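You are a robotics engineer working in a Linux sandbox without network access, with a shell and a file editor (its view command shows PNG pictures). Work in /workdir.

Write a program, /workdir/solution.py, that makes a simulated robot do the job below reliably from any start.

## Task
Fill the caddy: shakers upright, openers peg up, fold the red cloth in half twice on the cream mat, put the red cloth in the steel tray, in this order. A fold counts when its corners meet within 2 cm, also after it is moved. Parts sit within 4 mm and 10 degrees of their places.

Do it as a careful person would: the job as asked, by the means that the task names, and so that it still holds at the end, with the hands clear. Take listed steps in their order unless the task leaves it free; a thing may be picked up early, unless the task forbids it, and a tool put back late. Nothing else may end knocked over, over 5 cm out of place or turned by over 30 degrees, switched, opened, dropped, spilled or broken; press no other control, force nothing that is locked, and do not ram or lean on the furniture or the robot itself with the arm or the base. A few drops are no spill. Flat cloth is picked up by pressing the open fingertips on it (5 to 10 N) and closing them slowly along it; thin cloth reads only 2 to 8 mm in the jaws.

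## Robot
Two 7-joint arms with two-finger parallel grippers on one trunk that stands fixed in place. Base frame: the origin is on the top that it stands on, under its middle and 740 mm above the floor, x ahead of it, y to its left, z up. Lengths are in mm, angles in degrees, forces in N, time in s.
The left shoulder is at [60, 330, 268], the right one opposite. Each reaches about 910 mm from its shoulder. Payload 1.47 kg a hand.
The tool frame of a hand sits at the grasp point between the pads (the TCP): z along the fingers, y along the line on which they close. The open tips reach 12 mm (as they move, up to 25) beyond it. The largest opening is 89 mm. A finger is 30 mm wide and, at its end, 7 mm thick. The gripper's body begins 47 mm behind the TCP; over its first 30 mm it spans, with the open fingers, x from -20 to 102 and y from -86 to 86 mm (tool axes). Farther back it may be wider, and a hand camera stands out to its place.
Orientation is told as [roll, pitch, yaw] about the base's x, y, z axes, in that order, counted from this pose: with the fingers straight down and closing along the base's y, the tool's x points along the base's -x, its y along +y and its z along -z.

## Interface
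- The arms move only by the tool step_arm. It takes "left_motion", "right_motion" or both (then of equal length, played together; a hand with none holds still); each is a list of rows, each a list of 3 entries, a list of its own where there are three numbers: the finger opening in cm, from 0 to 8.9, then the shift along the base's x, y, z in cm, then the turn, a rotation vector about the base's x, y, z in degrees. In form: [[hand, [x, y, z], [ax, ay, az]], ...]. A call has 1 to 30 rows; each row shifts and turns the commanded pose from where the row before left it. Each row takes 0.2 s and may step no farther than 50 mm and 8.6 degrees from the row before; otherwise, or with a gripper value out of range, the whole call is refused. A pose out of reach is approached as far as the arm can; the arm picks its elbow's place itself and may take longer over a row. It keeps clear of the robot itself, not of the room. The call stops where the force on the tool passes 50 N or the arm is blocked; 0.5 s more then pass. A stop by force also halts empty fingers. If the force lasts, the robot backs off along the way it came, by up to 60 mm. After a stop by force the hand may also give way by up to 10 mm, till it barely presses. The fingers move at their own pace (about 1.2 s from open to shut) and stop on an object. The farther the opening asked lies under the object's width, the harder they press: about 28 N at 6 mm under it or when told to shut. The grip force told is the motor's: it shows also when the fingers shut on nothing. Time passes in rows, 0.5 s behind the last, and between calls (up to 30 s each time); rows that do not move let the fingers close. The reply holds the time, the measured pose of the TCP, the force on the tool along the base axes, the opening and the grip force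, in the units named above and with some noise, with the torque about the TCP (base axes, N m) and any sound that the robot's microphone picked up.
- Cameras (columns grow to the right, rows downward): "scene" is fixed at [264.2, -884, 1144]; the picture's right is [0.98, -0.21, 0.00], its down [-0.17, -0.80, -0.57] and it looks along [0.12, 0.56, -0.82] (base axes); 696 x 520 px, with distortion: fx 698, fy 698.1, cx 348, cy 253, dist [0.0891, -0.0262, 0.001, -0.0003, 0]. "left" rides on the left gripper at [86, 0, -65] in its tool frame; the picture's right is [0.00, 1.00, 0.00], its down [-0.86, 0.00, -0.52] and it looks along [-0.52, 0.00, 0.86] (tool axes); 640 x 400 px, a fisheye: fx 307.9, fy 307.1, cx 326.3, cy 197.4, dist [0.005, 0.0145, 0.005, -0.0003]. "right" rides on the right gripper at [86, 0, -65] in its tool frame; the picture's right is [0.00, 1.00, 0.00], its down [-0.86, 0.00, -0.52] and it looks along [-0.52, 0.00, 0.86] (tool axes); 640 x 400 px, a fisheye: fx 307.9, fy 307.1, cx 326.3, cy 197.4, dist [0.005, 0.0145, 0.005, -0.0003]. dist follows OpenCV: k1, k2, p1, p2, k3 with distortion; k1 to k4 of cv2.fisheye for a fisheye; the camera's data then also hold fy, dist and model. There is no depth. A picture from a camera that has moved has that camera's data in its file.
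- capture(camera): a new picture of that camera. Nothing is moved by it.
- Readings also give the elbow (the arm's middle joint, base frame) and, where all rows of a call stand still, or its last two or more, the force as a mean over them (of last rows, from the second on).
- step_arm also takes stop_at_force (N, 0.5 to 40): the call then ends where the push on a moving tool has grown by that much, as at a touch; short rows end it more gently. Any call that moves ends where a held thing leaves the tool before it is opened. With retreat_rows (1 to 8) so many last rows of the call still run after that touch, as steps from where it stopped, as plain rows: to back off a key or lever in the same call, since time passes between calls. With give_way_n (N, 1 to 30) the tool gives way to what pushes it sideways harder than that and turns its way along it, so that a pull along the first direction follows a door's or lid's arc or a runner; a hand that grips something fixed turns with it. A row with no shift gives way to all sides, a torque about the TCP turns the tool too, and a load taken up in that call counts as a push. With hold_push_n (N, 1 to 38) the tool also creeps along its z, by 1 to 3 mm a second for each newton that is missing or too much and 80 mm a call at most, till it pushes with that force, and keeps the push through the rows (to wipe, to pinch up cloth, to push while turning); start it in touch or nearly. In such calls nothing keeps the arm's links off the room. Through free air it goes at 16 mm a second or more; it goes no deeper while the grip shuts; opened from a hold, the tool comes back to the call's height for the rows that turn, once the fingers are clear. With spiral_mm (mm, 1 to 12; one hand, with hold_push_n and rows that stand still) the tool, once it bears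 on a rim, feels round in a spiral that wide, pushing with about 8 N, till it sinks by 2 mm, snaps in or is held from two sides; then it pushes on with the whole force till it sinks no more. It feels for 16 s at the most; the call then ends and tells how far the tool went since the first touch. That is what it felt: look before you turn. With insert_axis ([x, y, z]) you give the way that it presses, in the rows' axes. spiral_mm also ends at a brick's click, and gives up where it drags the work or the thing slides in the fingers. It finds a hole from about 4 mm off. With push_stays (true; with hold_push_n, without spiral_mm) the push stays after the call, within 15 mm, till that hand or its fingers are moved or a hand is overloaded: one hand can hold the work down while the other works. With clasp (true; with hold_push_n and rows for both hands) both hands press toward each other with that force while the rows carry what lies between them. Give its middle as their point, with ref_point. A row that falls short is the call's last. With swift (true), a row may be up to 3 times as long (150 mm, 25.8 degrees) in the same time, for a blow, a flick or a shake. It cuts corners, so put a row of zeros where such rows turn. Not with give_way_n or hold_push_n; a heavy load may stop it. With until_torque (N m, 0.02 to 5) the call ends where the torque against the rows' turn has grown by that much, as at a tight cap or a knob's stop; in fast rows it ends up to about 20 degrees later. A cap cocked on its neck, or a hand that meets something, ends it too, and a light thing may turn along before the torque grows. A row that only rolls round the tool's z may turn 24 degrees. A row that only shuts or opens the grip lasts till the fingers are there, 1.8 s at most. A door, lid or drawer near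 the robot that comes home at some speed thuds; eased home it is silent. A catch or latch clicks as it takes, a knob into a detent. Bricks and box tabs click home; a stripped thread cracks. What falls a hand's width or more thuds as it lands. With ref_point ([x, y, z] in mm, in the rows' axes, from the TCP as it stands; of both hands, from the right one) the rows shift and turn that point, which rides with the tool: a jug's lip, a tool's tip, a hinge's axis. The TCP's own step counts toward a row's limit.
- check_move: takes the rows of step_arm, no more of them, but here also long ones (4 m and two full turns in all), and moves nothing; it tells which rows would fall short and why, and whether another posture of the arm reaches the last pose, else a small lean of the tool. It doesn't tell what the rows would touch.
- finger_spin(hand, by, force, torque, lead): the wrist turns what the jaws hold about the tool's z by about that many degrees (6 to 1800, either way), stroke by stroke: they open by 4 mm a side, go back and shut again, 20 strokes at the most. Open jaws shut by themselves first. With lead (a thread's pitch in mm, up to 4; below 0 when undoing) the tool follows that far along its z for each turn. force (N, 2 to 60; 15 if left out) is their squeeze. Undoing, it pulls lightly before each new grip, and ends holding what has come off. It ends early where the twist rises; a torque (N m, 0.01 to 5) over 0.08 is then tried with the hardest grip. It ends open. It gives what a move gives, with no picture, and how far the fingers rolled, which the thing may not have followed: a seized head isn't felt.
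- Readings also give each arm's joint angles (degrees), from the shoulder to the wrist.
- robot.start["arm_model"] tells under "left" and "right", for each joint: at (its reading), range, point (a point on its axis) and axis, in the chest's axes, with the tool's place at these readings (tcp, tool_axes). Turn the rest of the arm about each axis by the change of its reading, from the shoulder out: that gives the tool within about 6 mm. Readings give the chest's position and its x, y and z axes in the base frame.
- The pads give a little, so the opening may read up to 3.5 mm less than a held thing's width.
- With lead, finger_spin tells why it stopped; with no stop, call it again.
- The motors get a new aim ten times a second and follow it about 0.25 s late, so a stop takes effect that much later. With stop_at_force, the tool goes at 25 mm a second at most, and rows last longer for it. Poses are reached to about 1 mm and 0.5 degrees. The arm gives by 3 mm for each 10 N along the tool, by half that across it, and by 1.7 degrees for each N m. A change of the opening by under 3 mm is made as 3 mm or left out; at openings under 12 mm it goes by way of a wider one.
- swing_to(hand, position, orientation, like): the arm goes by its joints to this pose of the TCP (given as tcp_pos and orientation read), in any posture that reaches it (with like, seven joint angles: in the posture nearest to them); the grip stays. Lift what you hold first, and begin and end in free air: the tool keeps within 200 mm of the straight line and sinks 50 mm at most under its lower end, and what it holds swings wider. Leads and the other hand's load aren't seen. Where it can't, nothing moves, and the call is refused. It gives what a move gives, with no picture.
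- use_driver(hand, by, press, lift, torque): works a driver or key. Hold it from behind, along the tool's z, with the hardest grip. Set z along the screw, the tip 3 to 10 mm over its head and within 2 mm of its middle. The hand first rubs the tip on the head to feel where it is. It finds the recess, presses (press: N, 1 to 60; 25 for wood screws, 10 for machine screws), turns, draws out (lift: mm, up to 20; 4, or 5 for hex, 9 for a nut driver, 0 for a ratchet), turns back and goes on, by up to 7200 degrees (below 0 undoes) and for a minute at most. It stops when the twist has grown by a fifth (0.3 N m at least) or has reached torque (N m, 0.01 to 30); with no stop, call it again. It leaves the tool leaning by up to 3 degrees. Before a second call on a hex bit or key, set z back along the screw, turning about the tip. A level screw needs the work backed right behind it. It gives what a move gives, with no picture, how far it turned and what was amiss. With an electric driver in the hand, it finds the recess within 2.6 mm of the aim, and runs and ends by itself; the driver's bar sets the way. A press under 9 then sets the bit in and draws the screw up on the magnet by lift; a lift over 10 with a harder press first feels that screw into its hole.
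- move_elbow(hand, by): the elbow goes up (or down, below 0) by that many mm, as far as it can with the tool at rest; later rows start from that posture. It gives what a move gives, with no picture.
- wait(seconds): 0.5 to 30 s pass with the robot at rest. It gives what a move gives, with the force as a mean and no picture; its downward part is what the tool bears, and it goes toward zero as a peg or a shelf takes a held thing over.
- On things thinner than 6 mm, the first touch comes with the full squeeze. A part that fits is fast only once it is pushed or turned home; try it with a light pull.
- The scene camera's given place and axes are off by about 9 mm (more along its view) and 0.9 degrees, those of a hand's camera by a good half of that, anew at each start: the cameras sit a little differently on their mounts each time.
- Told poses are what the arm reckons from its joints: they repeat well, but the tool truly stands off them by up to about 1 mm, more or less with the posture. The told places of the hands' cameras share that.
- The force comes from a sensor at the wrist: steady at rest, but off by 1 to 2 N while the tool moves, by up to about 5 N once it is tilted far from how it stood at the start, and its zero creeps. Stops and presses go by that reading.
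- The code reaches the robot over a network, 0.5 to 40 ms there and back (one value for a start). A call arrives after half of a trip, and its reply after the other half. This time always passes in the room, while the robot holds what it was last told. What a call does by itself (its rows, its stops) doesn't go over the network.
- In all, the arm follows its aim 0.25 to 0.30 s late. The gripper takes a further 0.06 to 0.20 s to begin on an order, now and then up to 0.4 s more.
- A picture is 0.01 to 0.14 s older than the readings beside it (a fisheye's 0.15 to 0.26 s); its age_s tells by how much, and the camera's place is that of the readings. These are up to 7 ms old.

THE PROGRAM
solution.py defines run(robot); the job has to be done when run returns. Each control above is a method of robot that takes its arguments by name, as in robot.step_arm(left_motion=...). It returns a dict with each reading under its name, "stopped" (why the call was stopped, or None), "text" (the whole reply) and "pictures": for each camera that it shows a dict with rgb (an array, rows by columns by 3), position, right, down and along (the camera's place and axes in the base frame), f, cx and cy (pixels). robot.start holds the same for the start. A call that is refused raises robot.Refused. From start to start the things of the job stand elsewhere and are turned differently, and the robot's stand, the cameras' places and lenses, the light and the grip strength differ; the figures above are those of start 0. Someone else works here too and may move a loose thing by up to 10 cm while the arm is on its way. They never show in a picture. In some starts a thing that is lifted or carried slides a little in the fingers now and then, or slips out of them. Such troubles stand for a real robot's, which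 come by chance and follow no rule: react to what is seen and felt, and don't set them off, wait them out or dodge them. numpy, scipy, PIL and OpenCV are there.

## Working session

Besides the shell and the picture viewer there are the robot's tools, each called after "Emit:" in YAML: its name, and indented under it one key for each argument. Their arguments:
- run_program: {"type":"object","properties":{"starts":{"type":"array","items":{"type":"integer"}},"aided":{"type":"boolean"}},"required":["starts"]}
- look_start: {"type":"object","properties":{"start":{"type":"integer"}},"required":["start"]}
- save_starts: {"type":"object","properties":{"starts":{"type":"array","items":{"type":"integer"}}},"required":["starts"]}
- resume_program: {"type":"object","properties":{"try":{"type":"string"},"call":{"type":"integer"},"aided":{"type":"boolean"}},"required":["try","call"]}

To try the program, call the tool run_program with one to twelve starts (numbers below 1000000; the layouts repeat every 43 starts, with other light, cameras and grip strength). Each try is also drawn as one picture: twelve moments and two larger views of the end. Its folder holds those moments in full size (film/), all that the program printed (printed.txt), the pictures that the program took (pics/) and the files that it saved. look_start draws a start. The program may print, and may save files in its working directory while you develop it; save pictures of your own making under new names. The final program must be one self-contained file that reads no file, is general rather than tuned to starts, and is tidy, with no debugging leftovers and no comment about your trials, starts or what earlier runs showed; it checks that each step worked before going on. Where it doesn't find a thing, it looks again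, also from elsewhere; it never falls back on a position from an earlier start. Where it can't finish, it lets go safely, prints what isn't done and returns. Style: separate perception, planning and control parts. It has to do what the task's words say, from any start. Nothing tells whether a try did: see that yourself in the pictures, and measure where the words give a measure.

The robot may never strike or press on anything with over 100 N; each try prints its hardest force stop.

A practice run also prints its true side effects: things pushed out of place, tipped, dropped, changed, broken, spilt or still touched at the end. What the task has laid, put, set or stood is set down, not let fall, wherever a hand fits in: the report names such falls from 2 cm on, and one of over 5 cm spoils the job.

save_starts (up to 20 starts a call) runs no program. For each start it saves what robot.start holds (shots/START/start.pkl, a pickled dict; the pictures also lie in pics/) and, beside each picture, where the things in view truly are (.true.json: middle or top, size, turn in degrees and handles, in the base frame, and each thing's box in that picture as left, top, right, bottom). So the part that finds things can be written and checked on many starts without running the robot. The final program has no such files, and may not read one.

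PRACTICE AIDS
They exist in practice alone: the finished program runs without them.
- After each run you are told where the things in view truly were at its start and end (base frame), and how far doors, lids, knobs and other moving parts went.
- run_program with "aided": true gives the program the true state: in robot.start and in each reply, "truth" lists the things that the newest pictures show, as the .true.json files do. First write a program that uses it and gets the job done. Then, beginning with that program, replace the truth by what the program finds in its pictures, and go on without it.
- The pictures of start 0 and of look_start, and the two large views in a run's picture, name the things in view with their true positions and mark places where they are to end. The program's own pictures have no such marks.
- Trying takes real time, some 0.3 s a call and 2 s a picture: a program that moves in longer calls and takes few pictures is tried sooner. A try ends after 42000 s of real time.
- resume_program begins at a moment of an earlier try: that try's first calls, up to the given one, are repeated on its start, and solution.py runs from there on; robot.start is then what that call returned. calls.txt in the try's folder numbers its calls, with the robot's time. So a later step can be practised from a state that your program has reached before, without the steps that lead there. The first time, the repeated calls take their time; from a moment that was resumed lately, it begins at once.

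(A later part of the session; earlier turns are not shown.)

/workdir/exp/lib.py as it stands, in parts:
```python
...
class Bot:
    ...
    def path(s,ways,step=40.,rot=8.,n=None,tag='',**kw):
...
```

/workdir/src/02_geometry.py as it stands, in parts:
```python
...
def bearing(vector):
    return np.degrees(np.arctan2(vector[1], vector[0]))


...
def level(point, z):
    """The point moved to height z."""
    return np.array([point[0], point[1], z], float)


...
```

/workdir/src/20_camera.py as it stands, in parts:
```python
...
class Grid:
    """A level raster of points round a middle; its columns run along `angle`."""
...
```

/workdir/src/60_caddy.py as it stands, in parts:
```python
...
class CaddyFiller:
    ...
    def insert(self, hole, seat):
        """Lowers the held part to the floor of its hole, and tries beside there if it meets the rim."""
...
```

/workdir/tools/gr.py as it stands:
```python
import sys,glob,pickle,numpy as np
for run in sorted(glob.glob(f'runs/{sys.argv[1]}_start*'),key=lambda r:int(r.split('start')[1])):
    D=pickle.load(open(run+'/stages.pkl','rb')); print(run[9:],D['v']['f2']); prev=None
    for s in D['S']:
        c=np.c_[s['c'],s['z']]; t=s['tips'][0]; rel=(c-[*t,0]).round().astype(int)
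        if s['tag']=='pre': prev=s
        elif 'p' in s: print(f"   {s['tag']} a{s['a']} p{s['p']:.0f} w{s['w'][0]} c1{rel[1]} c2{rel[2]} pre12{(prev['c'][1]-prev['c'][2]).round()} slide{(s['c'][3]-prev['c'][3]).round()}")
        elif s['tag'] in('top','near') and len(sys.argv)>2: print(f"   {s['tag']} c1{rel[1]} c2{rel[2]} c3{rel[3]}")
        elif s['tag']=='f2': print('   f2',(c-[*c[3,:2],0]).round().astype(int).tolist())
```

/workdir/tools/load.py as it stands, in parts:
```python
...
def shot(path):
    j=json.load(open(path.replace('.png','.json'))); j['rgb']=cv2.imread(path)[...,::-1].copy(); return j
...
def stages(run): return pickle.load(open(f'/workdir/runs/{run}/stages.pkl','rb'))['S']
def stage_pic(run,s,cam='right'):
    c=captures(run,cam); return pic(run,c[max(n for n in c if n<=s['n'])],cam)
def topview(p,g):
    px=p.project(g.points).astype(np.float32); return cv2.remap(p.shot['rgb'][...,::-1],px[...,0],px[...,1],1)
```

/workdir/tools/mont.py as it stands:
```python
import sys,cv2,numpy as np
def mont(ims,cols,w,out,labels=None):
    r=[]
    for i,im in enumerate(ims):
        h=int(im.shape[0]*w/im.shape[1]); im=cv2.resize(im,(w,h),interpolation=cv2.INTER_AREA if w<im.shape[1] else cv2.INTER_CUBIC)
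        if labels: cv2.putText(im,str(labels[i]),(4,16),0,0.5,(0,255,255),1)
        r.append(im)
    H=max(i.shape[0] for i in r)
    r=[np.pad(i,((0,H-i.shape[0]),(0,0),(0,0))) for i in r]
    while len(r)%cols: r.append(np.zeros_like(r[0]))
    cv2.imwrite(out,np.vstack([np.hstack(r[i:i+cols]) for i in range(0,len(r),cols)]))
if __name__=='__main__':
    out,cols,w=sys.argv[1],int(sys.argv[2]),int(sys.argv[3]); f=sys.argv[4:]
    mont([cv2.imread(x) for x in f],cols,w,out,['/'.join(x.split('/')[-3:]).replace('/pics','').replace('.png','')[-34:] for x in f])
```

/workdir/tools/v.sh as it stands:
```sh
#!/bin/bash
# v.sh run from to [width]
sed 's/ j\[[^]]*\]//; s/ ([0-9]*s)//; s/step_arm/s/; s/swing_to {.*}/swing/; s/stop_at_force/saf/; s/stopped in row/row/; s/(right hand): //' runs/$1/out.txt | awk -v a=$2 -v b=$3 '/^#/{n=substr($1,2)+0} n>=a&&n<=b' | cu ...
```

View /workdir/view/c.png

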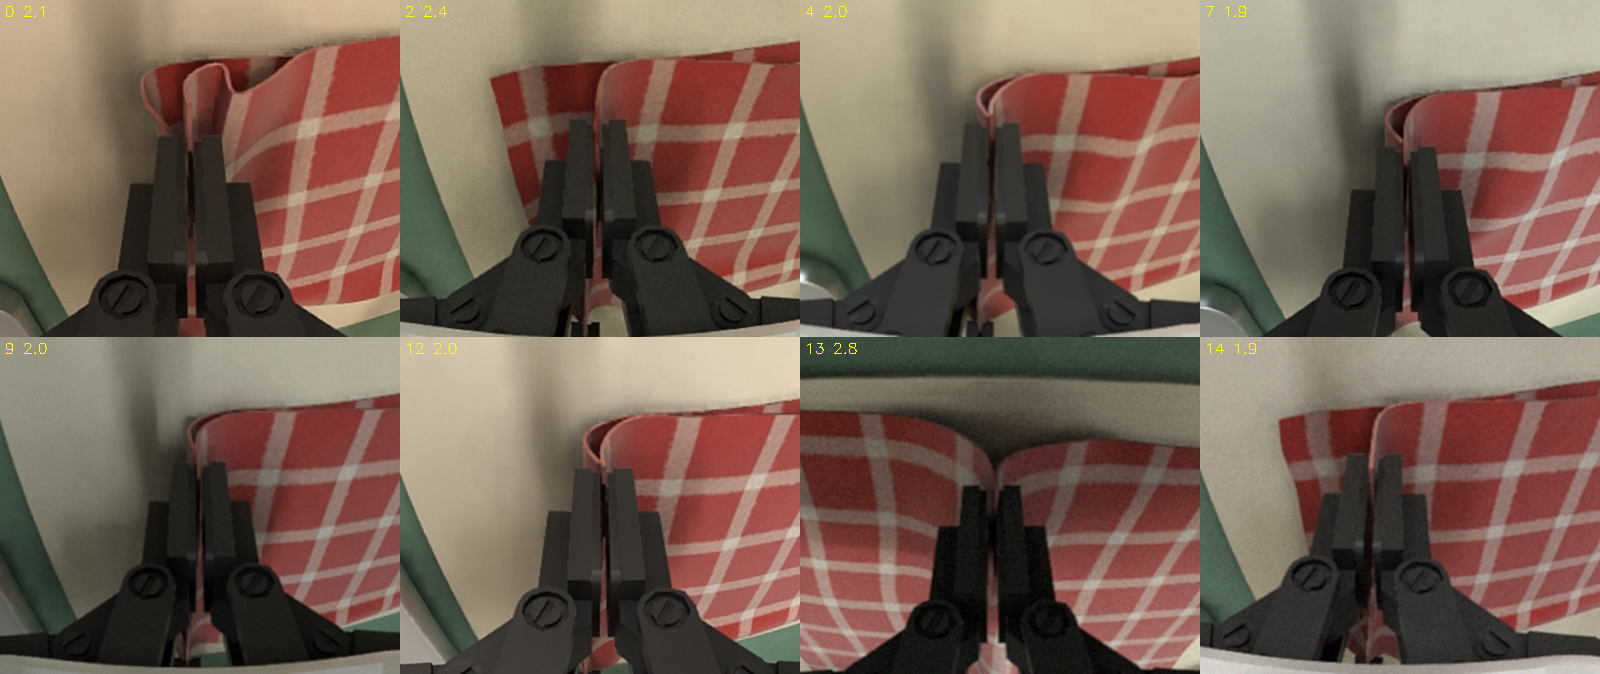

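```bash
cd /workdir; python3 tools/gr.py 020 | cut -c1-150 | sed 's/  */ /g' | head -64; tools/v.sh 022_start4 60 75 230
```

```text
start0 {'roll': 4, 'F': 6, 'as': (20, 26, 32)}
 l0 a20 p16 w2.1 c1[-74 -17 7] c2[-89 -16 5] pre12[-3. 2.] slide[ 0. -5.]
 l1 a26 p19 w2.1 c1[-81 -21 7] c2[-95 -18 5] pre12[ 4. -1.] slide[1. 0.]
 l2 a32 p30 w2.1 c1[-85 -23 29] c2[-85 -23 27] pre12[ 4. -2.] slide[ 4. -5.]
 f2 [[-10, -1, 5], [-5, 6, 6], [-12, -23, 9], [0, 0, 5]]
start1 {'roll': 4, 'F': 6, 'as': (32, 32, 26)}
 l0 a32 p18 w2.7 c1[-92 -8 44] c2[-86 -10 43] pre12[-2. 2.] slide[2. 6.]
 l1 a32 p24 w2.3 c1[-80 -22 23] c2[-83 -22 21] pre12[-5. 1.] slide[ 1. -1.]
 l2 a26 p18 w2.7 c1[-95 -19 9] c2[-89 -19 5] pre12[-6. 0.] slide[0. 0.]
 f2 [[-10, 2, 7], [12, 6, 7], [2, -12, 9], [0, 0, 5]]
start3 {'roll': 2, 'F': 6, 'as': (20, 26, 32), 'rad': 0.9}
 l0 a20 p15 w2.0 c1[-75 -16 7] c2[-96 -16 5] pre12[-4. 2.] slide[ 0. -4.]
 l1 a26 p17 w2.4 c1[-79 -18 7] c2[-95 -17 5] pre12[6. 0.] slide[0. 0.]
 l2 a32 p31 w2.0 c1[-85 -29 23] c2[-91 -31 5] pre12[ 5. -1.] slide[ 0. -7.]
 f2 [[-11, -1, 6], [98, -64, 13], [-55, -172, 5], [0, 0, 5]]
start8 {'roll': 6, 'F': 6, 'as': (20, 26, 32)}
 l0 a20 p16 w2.0 c1[-88 -16 15] c2[-88 -18 5] pre12[-4. 3.] slide[-1. -6.]
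 l1 a26 p18 w2.9 c1[-89 -20 12] c2[-86 -20 9] pre12[-3. 1.] slide[4. 0.]
 l2 a32 p30 w2.3 c1[-86 -30 32] c2[-82 -26 27] pre12[-7. 1.] slide[-1. -4.]
 f2 [[-12, -4, 5], [-14, 0, 6], [-8, -19, 11], [0, 0, 5]]
start11 {'roll': 4, 'F': 12, 'as': (20, 26, 32), 'ir': 85}
 l0 a20 p14 w1.9 c1[-73 -18 9] c2[-84 -18 5] pre12[-2. 3.] slide[ 0. -2.]
 l1 a26 p15 w1.9 c1[-75 -21 13] c2[-88 -19 5] pre12[4. 0.] slide[1. 2.]
 l2 a32 p23 w1.9 c1[-79 -28 11] c2[-86 -24 5] pre12[ 5. -2.] slide[2. 1.]
 f2 [[-11, 0, 6], [49, -51, 8], [-54, -163, 5], [0, 0, 5]]
start15 {'roll': 4, 'F': 3, 'as': (20, 32, 26), 'ir': 85}
 l0 a20 p15 w2.0 c1[-84 -14 36] c2[-80 -20 5] pre12[-5. 3.] slide[-1. -6.]
 l1 a32 p33 w2.7 c1[-73 -38 15] c2[-71 -36 12] pre12[-6. 0.] slide[ 2. -9.]
 l2 a26 p18 w3.1 c1[-87 -25 24] c2[-84 -23 23] pre12[-4. -2.] slide[0. 0.]
 f2 [[-10, 2, 7], [-17, 14, 5], [-12, -3, 11], [0, 0, 5]]
start16 {'roll': 6, 'F': 12, 'as': (26, 20, 26), 'rad': 0.9}
 l0 a26 p19 w2.9 c1[-78 -21 5] c2[-61 -19 5] pre12[-2. 2.] slide[ 1. -4.]
 l1 a20 p17 w2.9 c1[-95 -19 21] c2[-84 -23 5] pre12[-15. 1.] slide[ 3. -4.]
 l2 a26 p29 w2.9 c1[-91 -29 27] c2[-78 -32 15] pre12[-12. 2.] slide[ 2. -13.]
 f2 [[-10, 3, 7], [-5, 3, 8], [2, -9, 10], [0, 0, 5]]
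start30 {'roll': 4, 'F': 6, 'side': 1.6, 'as': (26, 32, 26)}
 l0 a26 p15 w2.0 c1[-58 -12 7] c2[-94 -13 5] pre12[-2. 3.] slide[ 1. 13.]
 l1 a32 p26 w3.6 c1[-79 -27 23] c2[-95 -24 17] pre12[19. -3.] slide[3. 8.]
 l2 a26 p27 w2.0 c1[-86 -28 7] c2[-101 -24 5] pre12[11. -5.] slide[0. 1.]
 f2 [[-11, -2, 6], [100, -64, 9], [-54, -159, 5], [0, 0, 5]]
start31 {'roll': 6, 'F': 6, 'side': 1.6, 'as': (20, 32, 20), 'ir': 100}
 l0 a20 p16 w1.9 c1[-95 -16 26] c2[-95 -16 24] pre12[-3. 2.] slide[-2. 2.]
 l1 a32 p43 w0.0 c1[-97 20 25] c2[-99 -47 5] pre12[-5. 2.] slide[ 2. -12.]
start32 {'roll': 8, 'F': 6, 'as': (32, 26, 20), 'ir': 85}
 l0 a32 p19 w2.8 c1[-85 -12 40] c2[-82 -13 36] pre12[-3. 3.] slide[-2. 4.]
 l1 a26 p15 w2.3 c1[-86 -12 32] c2[-79 -15 27] pre12[-5. 3.] slide[0. 3.]
 l2 a20 p17 w2.8 c1[-67 -18 5] c2[-60 -17 5] pre12[-8. 3.] slide[-1. -6.]
 f2 [[-8, 5, 7], [-10, 22, 2], [-2, 12, 10], [0, 0, 5]]
start33 {'roll': 4, 'F': 6, 'as': (23, 29, 23), 'ir': 75}
 l0 a23 p15 w2.0 c1[-64 -18 10] c2[-72 -17 5] pre12[-6. 4.] slide[ 0. -1.]
 l1 a29 p20 w2.0 c1[-64 -22 20] c2[-74 -22 5] pre12[0. 1.] slide[1. 2.]
 l2 a23 p20 w2.4 c1[-66 -25 22] c2[-77 -22 5] pre12[ 3. -3.] slide[-2. -3.]
 f2 [[-14, -3, 6], [-10, 7, 5], [-43, -217, 6], [0, 0, 5]]
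start37 {'roll': 6, 'F': 6, 'as': (29, 23, 36)}
 l0 a29 p7 w0.0 c1[-94 -10 8] c2[-89 -13 5] pre12[-4. 3.] slide[ 1. 12.]
 l1 a23 p16 w2.8 c1[-91 -16 24] c2[-86 -18 16] pre12[-5. 3.] slide[ 0. -3.]
 l2 a36 p27 w3.2 c1[-86 -24 33] c2[-80 -30 24] pre12[-6. 3.] slide[-1. -1.]
 f2 [[-10, 3, 7], [1, 8, 8], [1, 1, 10], [0, 0, 5]]
#60 [150.3] swing r p[338.8, -105.0, 290.8] o[-0.3, 30.9, -135.1] F[-0.6, 0.3, -1.0] w33.5 g0.1
#61 capture right
  cloth 2 [[-53.0, -128.1], [137.9, -139.3], [142.1, 144.4], [-50.6, 153.2]] [[191.2, 283.8], [192.9, 281.3]]
  TRUE m2 [[-53, 155, 6], [-52, -128, 8], [-47, -129, 5], [-42, 153, 5]] top 19.0
#62 [157.0] s19  r p[461.3, -184.9, 179.9] o[-0.2, -0.1, -12.3] F[-0.4, 0.0, 0.0] w36.4 g0.0
#63 [158.8] swing r p[461.7, -184.7, 180.0] o[-0.1, 0.0, -12.4] F[-0.7, -0.1, -0.3] w36.4 g0.0
#64 [160.5] swing r p[461.9, -184.5, 180.2] o[-0.2, -0.4, -12.5] F[-0.1, 0.0, 0.0] w36.4 g0.0
#65 [162.5] swing r p[462.0, -184.9, 179.7] o[-0.2, -0.1, -12.1] F[-0.4, -0.1, -0.1] w36.4 g0.0
#66 [165.7] s13  l p[489.1, 0.0, 180.4] o[0.0, 0.2, -135.3] F[0.2, 0.2, 0.4] w36.8 g0.1
#67 [168.4] s11  l p[531.1, -42.4, 65.4] o[-7.1, 0.0, -135.7] F[0.1, -0.1, 0.1] w36.8 g0.0 | r p[418.3, -141.2, 65.6] o[7.1, 0.1, 43.9] F[-0.2, 0.1, -0.2] w36.4 g0.1 j[-58, 56, 86, 135, -59, 61, -157]
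#68 capture right
  moved? 218 10375
#69 [169.6] s2  l p[530.6, -42.2, 35.8] o[-7.1, 0.0, -135.7] F[0.1, -0.1, 0.3] w36.8 g0.1 | r p[418.7, -141.5, 36.1] o[7.1, 0.1, 44.4] F[-0.2, 0.3, -0.3] w36.4 g0.1 j[-55, 56, 80, 135, -63, 58, -157]
  TRUE pre [[-53, 155, 6], [-52, -128, 8], [-47, -129, 5], [-42, 153, 5]] top 19.0
#70 [173.2] s13 {'hold_push_n': 6.0} l p[521.2, -32.5, 33.1] o[-6.4, -0.2, -135.7] F[1.2, -1.6, 8.7] w6.4 g16.5 | r p[407.6, -129.0, 32.2] o[7.0, -0.2, 44.6] F[1.2, -1.5, 8.7] w6.0 g18.3 j[-54, 56, 80, 136, -64, 56, -154]
#71 [174.2] s2  l p[521.2, -32.5, 33.1] o[-6.4, -0.2, -135.7] F[1.4, -1.8, 8.7] w6.4 g15.8 | r p[407.6, -129.0, 32.2] o[7.0, -0.2, 44.6] F[1.3, -1.5, 8.7] w6.0 g18.8 j[-54, 56, 80, 136, -64, 56, -154]
#72 [175.5] s3  l p[507.9, -19.3, 52.9] o[-7.2, -0.4, -135.7] F[0.1, -0.4, 0.0] w2.0 g24.8 | r p[396.2, -119.4, 55.4] o[6.9, -0.1, 44.6] F[-0.4, 0.2, -0.4] w2.0 g9.6 j[-55, 55, 85, 138, -61, 58, -153]
#73 capture right
#74 capture left
#75 capture right
  TRUE lift [[-49, 166, 6], [-52, -91, 35], [-48, -91, 31], [-37, 164, 5]] top 35.0
```

```bash
cd /workdir; for s in 0 2 14 4 7 9 12; do echo $s; grep -B3 -A2 hold_push runs/022_start$s/out.txt | grep '^#' | grep step_arm | sed -n '5,8p' | sed 's/.*| r/r/; s/ ([0-9]*s)//' | cut -c1-150; done
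```

```text
0
r p[404.3, -96.7, 36.1] o[7.0, 0.0, 1.2] F[0.2, 0.1, -0.6] w36.9 g0.1 j[34, 10, 0, 143, 15, 24, -162]
r p[407.1, -79.3, 32.6] o[7.4, -0.6, 0.8] F[2.4, -2.5, 7.0] w6.1 g12.5 j[34, 12, 0, 141, 15, 23, -159]
r p[407.1, -79.3, 32.6] o[7.4, -0.6, 0.8] F[2.4, -2.5, 7.0] w6.1 g12.5 j[34, 12, 0, 141, 15, 23, -159]
r p[403.7, -64.6, 56.1] o[7.0, -0.1, 1.0] F[0.9, -0.1, -0.4] w2.1 g27.3 j[36, 9, 0, 140, 12, 28, -155]
2
r p[396.9, -146.0, 36.0] o[4.9, 0.2, -0.5] F[-0.1, 0.3, -0.2] w34.0 g0.1 j[29, 6, -1, 149, 11, 24, -162]
r p[399.3, -130.6, 31.0] o[5.4, -0.6, -0.8] F[2.5, -0.4, 5.0] w2.4 g4.1 j[30, 8, 0, 148, 12, 22, -160]
r p[399.2, -130.6, 31.2] o[5.3, -0.5, -0.8] F[2.3, -0.3, 4.0] w2.4 g4.9 j[30, 8, 0, 148, 12, 22, -160]
r p[397.7, -113.2, 56.0] o[5.2, -0.4, -0.7] F[0.9, 0.2, 0.0] w2.4 g3.7 j[31, 4, 0, 146, 9, 27, -156]
14
r p[347.5, -93.5, 36.3] o[6.9, 0.1, -0.5] F[-0.2, 0.4, 0.2] w36.9 g0.1 j[40, 3, -2, 152, 16, 21, -155]
r p[348.5, -76.5, 30.6] o[6.7, -0.4, -0.5] F[1.2, -1.2, 5.1] w1.9 g3.6 j[42, 6, -1, 150, 15, 20, -152]
r p[348.5, -76.3, 30.6] o[6.7, -0.4, -0.5] F[1.1, -1.1, 5.3] w1.9 g3.5 j[42, 6, -1, 150, 15, 20, -152]
r p[347.3, -61.9, 55.9] o[6.7, -0.3, -0.5] F[1.3, 0.2, -0.3] w1.9 g3.8 j[42, 2, 0, 149, 12, 25, -148]
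4
r p[418.7, -141.5, 36.1] o[7.1, 0.1, 44.4] F[-0.2, 0.3, -0.3] w36.4 g0.1 j[-55, 56, 80, 135, -63, 58, -157]
r p[407.6, -129.0, 32.2] o[7.0, -0.2, 44.6] F[1.2, -1.5, 8.7] w6.0 g18.3 j[-54, 56, 80, 136, -64, 56, -154]
r p[407.6, -129.0, 32.2] o[7.0, -0.2, 44.6] F[1.3, -1.5, 8.7] w6.0 g18.8 j[-54, 56, 80, 136, -64, 56, -154]
r p[396.2, -119.4, 55.4] o[6.9, -0.1, 44.6] F[-0.4, 0.2, -0.4] w2.0 g9.6 j[-55, 55, 85, 138, -61, 58, -153]
7
r p[417.3, -141.4, 35.6] o[6.9, 0.2, 43.9] F[-0.1, 0.3, 0.0] w36.5 g0.0 j[-55, 56, 80, 135, -63, 58, -156]
r p[407.0, -128.7, 32.9] o[7.2, -0.3, 43.9] F[2.0, -0.9, 9.0] w6.1 g19.7 j[-54, 56, 80, 136, -64, 56, -153]
r p[407.0, -128.6, 32.9] o[7.1, -0.3, 43.9] F[2.2, -0.8, 9.0] w6.1 g19.8 j[-54, 56, 80, 136, -64, 56, -153]
r p[394.6, -118.5, 55.7] o[7.0, 0.0, 43.9] F[0.1, 0.3, -0.2] w1.9 g9.2 j[-55, 55, 85, 138, -61, 58, -152]
9
r p[390.1, -97.1, 35.6] o[7.1, 0.1, 44.4] F[-0.1, 0.5, -0.3] w36.8 g0.0 j[-47, 48, 77, 137, -57, 49, -153]
r p[379.5, -84.8, 32.6] o[7.1, -0.4, 44.3] F[0.7, -2.0, 10.0] w6.4 g18.8 j[-45, 47, 77, 138, -58, 48, -150]
r p[379.5, -84.8, 32.6] o[7.1, -0.4, 44.3] F[0.8, -2.2, 10.2] w6.4 g19.6 j[-45, 47, 77, 138, -58, 48, -150]
r p[368.3, -75.6, 56.0] o[7.0, -0.3, 44.2] F[0.4, 0.0, -0.9] w2.0 g8.2 j[-47, 46, 82, 139, -54, 50, -150]
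12
r p[385.7, -100.0, 35.8] o[7.0, -0.2, 43.8] F[-0.1, 0.0, -0.2] w36.9 g0.2 j[-48, 48, 78, 138, -58, 49, -152]
r p[375.2, -87.1, 32.6] o[7.0, -0.4, 43.6] F[1.1, -0.5, 7.3] w6.0 g14.9 j[-46, 47, 77, 139, -58, 48, -149]
r p[375.2, -87.1, 32.6] o[7.0, -0.4, 43.6] F[1.0, -0.6, 7.5] w6.0 g15.4 j[-46, 47, 77, 139, -58, 48, -149]
r p[363.2, -76.9, 55.9] o[7.0, -0.3, 43.6] F[-0.3, 0.5, -0.1] w2.0 g28.2 j[-48, 46, 83, 140, -55, 50, -148]
```

```bash
cd /workdir; cat > /tmp/a.py <<'E'
import sys; sys.path.insert(0,'tools')
from load import *
from mont import mont
ims=[];lab=[]
for s in (4,7,9):
    run=f'022_start{s}'; S=stages(run); i=[k for k,x in enumerate(S) if x['tag']=='top'][0]
    for x in (S[i-1],S[i],S[i+1]): ims.append(stage_pic(run,x).shot['rgb'][150:350,226:446,::-1].copy()); lab.append(f"{s} {x['tag']}")
    if len(S)>i+2:
        x=S[i+2]; p=stage_pic(run,x); g=Grid(level(x['seen_cloth'].mean(0),10),(240,218),0.6,x['mat']['angle']); ims.append(topview(p,g)[::-1].copy())
    else: ims.append(ims[-1]*0)
    lab.append('m2')
mont(ims,4,420,'view/c.png',lab)
E
python3 /tmp/a.py
```

```text
(no output)
```

View /workdir/view/c.png

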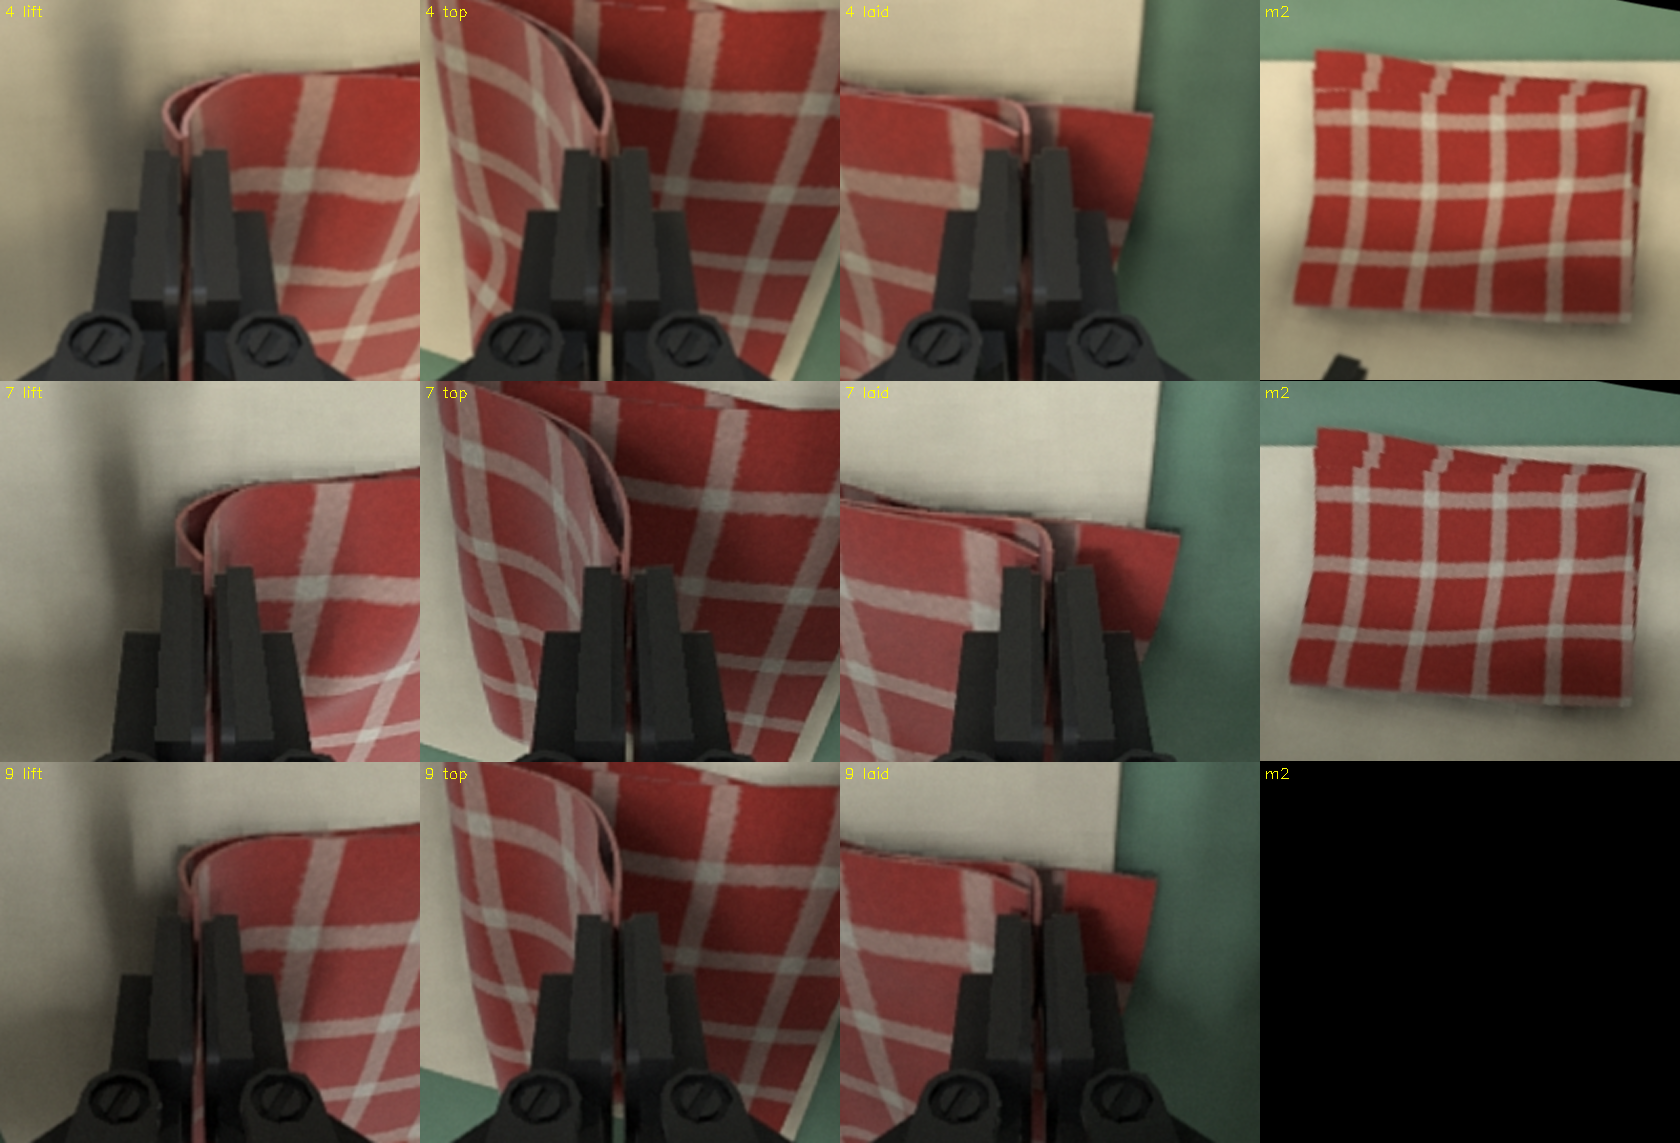

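```bash
cd /workdir; tools/v.sh 022_start9 80 84 250; echo; grep -A9 hold_push runs/022_start23/out.txt | grep '^#' | head -9 | sed 's/ ([0-9]*s)//; s/step_arm/s/; s/ F\[[^]]*\]//g; s/ g[0-9.]*//g' | cut -c1-260; grep TRUE runs/022_start23/out.txt | head -6; echo; grep -B3 blocked runs/022_start13/out.txt | head -4 | cut -c1-330; grep -h "Tally\|moved\|someone" runs/022_start2/printed.txt | head; python3 - <<'E'
import sys; sys.path.insert(0,'tools')
from load import *
from st import I,loc
for s in (2,4,7,14):
    S=stages(f'022_start{s}'); o=f'{s}:'
    for x in S:
        if x['tag']=='tow':
            tip=x['tips'][0]; free=x['c'][[0,3]].mean(0)
            o+=f" |cmd{x['packet']['angle']-x['mat']['angle']:.0f} stripes{x['stripes'] and x['stripes']-36.5-x['mat']['angle']:.0f} true{bearing(tip-free):.0f} len{np.linalg.norm(tip-free):.0f}"
    x=[x for x in S if x['tag']=='laid'][-1]; tip=x['tips'][0]; free=x['c'][[0,3]].mean(0); print(o,f"|laid true{bearing(tip-free):.0f} len{np.linalg.norm(tip-free):.0f} want{x['tray']['angle']-36.5-x['mat']['angle']:.0f}")
E
```

```text
#80 [196.6] s8  r p[432.1, -138.5, 179.7] o[-0.5, -0.1, -9.5] F[0.1, 0.5, -0.3] w25.2 g0.0
#81 [199.8] s13  l p[280.1, 290.0, 330.1] o[-0.2, -0.4, -60.1] F[0.4, -0.2, -0.2] w25.2 g0.1
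#82 [201.0] swing l p[280.0, 290.1, 329.9] o[-0.3, -0.4, -60.2] F[0.4, -0.3, 0.1] w25.2 g0.0
#83 [204.5] s10  r p[333.3, 47.5, 221.9] o[0.2, 19.0, -59.9] F[-0.1, -1.0, -0.2] w25.2 g0.2
#84 swing_to REFUSED it found no way there; nothing moved
Traceback (most recent call last):
  File "solution.py", line 1416, in _call
    self.state = getattr(self.robot, control)(**arguments)
                 ~~~~~~~~~~~~~~~~~~~~~~~~~~~~^^^^^^^^^^^^^
  File "solution.py", line 2041, in call
    try: r=f(**kw)
           ~^^^^^^
Refused: it found no way there; nothing moved

The above exception was the direct cause of the following exception:

Traceback (most recent call last):
  File "solution.py", line 2061, in run
    try: _run(SPY)
         ~~~~^^^^^
  File "solution.py", line 2025, in run
    f=DevFolder(rig,scout); f.fold_twice(); f.put_in_tray()
                            ~~~~~~~~~~~~^^
  File "solution.py", line 1891, in fold_twice
    self.repeat(self.second_fold, 1, lambda: self.cloth.measures(SHAPES[2].size, 20), "the cloth did not fold again")
    ~~~~~~~~~~~^^^^^^^^^^^^^^^^^^^^^^^^^^^^^^^^^^^^^^^^^^^^^^^^^^^^^^^^^^^^^^^^^^^^^^^^^^^^^^^^^^^^^^^^^^^^^^^^^^^^^^
  File "solution.py", line 1881, in repeat
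    self.measure(min(folds + 1, 2))
    ~~~~~~~~~~~~^^^^^^^^^^^^^^^^^^^
  File "solution.py", line 2007, in measure
    r=super().measure(folds); self.record(f'm{folds}'); return r
  File "solution.py", line 1865, in measure
    pictures = [self.scout.look_at(near, shape.distance, angle + shape.turn + np.array([0, 180, -15, 15, 165, 195]), (12,))]
                ~~~~~~~~~~~~~~~~~~^^^^^^^^^^^^^^^^^^^^^^^^^^^^^^^^^^^^^^^^^^^^^^^^^^^^^^^^^^^^^^^^^^^^^^^^^^^^^^^^^^^^^^^^^
  File "solution.py", line 1554, in look_at
    self.rig.travel("right", self.room, pose, posture)
    ~~~~~~~~~~~~~~~^^^^^^^^^^^^^^^^^^^^^^^^^^^^^^^^^^^
  File "solution.py", line 1521, in travel
    self.settle(side, posture)
    ~~~~~~~~~~~^^^^^^^^^^^^^^^
  File "solution.py", line 1507, in settle
    self.swing(side, pose, between)
    ~~~~~~~~~~^^^^^^^^^^^^^^^^^^^^^
  File "solution.py", line 1496, in swing
    if stopped := self._call("swing_to", hand=side, position=pose.point.tolist(), like=posture.tolist(),
                  ~~~~~~~~~~^^^^^^^^^^^^^^^^^^^^^^^^^^^^^^^^^^^^^^^^^^^^^^^^^^^^^^^^^^^^^^^^^^^^^^^^^^^^
  File "solution.py", line 1418, in _call
    raise Failure(f"a move was refused: {refusal}") from refusal
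<run_path>.Failure: a move was refused: it found no way there; nothing moved
!! <run_path>.Failure: a move was refused: it found no way there; nothing moved

#29 [97.9] s16 {'hold_push_n': 7.0} l p[220.3, 129.7, 30.6] o[-0.1, -0.4, -43.8] w4.0 j[7, -21, 55, 170, 40, 27, 161] | r p[391.7, -35.7, 29.9] o[-0.6, 0.2, 136.6] w2.4 j[25, 16, 16, 135, -9, 29, 92]
#30 [98.8] s2  l p[220.4, 129.5, 30.4] o[-0.1, -0.5, -43.8] w4.0 j[7, -21, 55, 170, 40, 27, 161] | r p[391.7, -35.6, 29.9] o[-0.6, 0.2, 136.6] w2.4 j[25, 16, 16, 135, -9, 29, 92]
#31 [99.9] s3  l p[219.1, 130.3, 60.2] o[-0.1, -0.2, -43.7] w2.4 j[11, -31, 50, 169, 40, 39, 160] | r p[390.3, -37.0, 59.3] o[-0.3, 0.2, 136.6] w2.4 j[24, 12, 17, 135, -6, 34, 90]
#32 capture right
#33 [104.1] s18  l p[318.0, 250.2, 46.4] o[-15.0, -0.2, -44.7] w2.4 j[-13, -10, 25, 161, 27, 40, 124] | r p[484.2, 77.8, 45.3] o[15.0, -0.1, 135.0] w2.4 j[33, 48, 16, 76, -12, 72, 96]
#34 [105.0] s2  l p[331.2, 263.6, 38.2] o[-14.9, -0.2, -45.3] w2.4 j[-16, -6, 24, 159, 24, 38, 122] | r p[497.6, 90.8, 38.6] o[15.0, -0.1, 135.0] w2.4 j[35, 53, 15, 68, -12, 75, 95]
#35 capture right
#36 [106.2] s1  l p[331.0, 263.6, 38.1] o[-14.9, -0.2, -45.3] w24.3 j[-15, -6, 24, 159, 24, 38, 122] | r p[497.4, 90.7, 38.2] o[15.0, -0.1, 135.0] w24.3 j[35, 53, 15, 68, -12, 75, 95]
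  TRUE m0 [[-182, 135, 5], [-176, -148, 6], [206, -146, 5], [202, 136, 5]] top 7.0
  TRUE pre [[-182, 135, 5], [-176, -148, 6], [206, -146, 5], [202, 136, 5]] top 7.0
  TRUE lift [[-151, 148, 5], [-162, -135, 6], [172, -155, 5], [179, 128, 5]] top 50.0
  TRUE laid [[18, 170, 4], [-9, -111, 6], [28, -138, 5], [24, 143, 5]] top 29.0
  TRUE m1 [[16, 170, 4], [-9, -111, 6], [28, -138, 5], [22, 142, 5]] top 20.0
  TRUE m2 [[16, 170, 4], [-9, -111, 6], [28, -138, 5], [22, 142, 5]] top 20.0

! Trying again, because the cloth has moved.
#70 [182.1] step_arm6  l p[492.8, 68.7, 180.3] o[-8.9, 0.2, -138.5] F[-0.1, -0.2, 0.3] w36.8 g0.1 j[-26, 39, 74, 101, -38, 80, 100] | r p[373.9, -22.9, 180.8] o[8.9, -0.2, 41.4] F[-0.1, 0.0, 0.1] w36.8 g0.0 j[-47, 44, 99, 126, -39, 65, -149] (4s)
#71 [185.5] step_arm14  l p[280.3, 289.8, 329.1] o[-0.1, 0.0, -60.3] F[0.3, -0.1, -0.1] w36.8 g0.1 j[-119, 61, 153, 138, -23, 99, 164] (7s)
#72 [188.7] swing_to {'hand': 'left', 'position': [280.3, 289.8, 329.1], 'like': [10.31, -50.74, 0.0, 139.87, 0.0, 90.87, 130.31], 'orientation': [-0.1, 0.0, -60.3]} l p[241.8, 209.6, 279.5] o[-58.3, 0.8, -86.5] F[-0.1, -1.1, -0.3] w36.8 g0.1 j[-79, 36, 105, 125, 5, 112, 138] (7s) STOP stopped (left hand): the arm was blocked; t
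2: |cmd-66 stripes-65 true-63 len180 |cmd-65 stripes-71 true-67 len171 |cmd-80 stripes-82 true-81 len181 |laid true-34 len180 want-35
4: |cmd-68 stripes-70 true-71 len194 |cmd-70 stripes-79 true-82 len181 |cmd-87 stripes-98 true-101 len193 |laid true-52 len190 want-37
7: |cmd-68 stripes-77 true-79 len201 |cmd-77 stripes-90 true-95 len191 |cmd-88 stripes-97 true-100 len202 |laid true-57 len195 want-38
14: |cmd-67 stripes-51 true-57 len190 |cmd-51 stripes-40 true-43 len187 |cmd-25 stripes-20 true-22 len186 |laid true-34 len187 want-37
```

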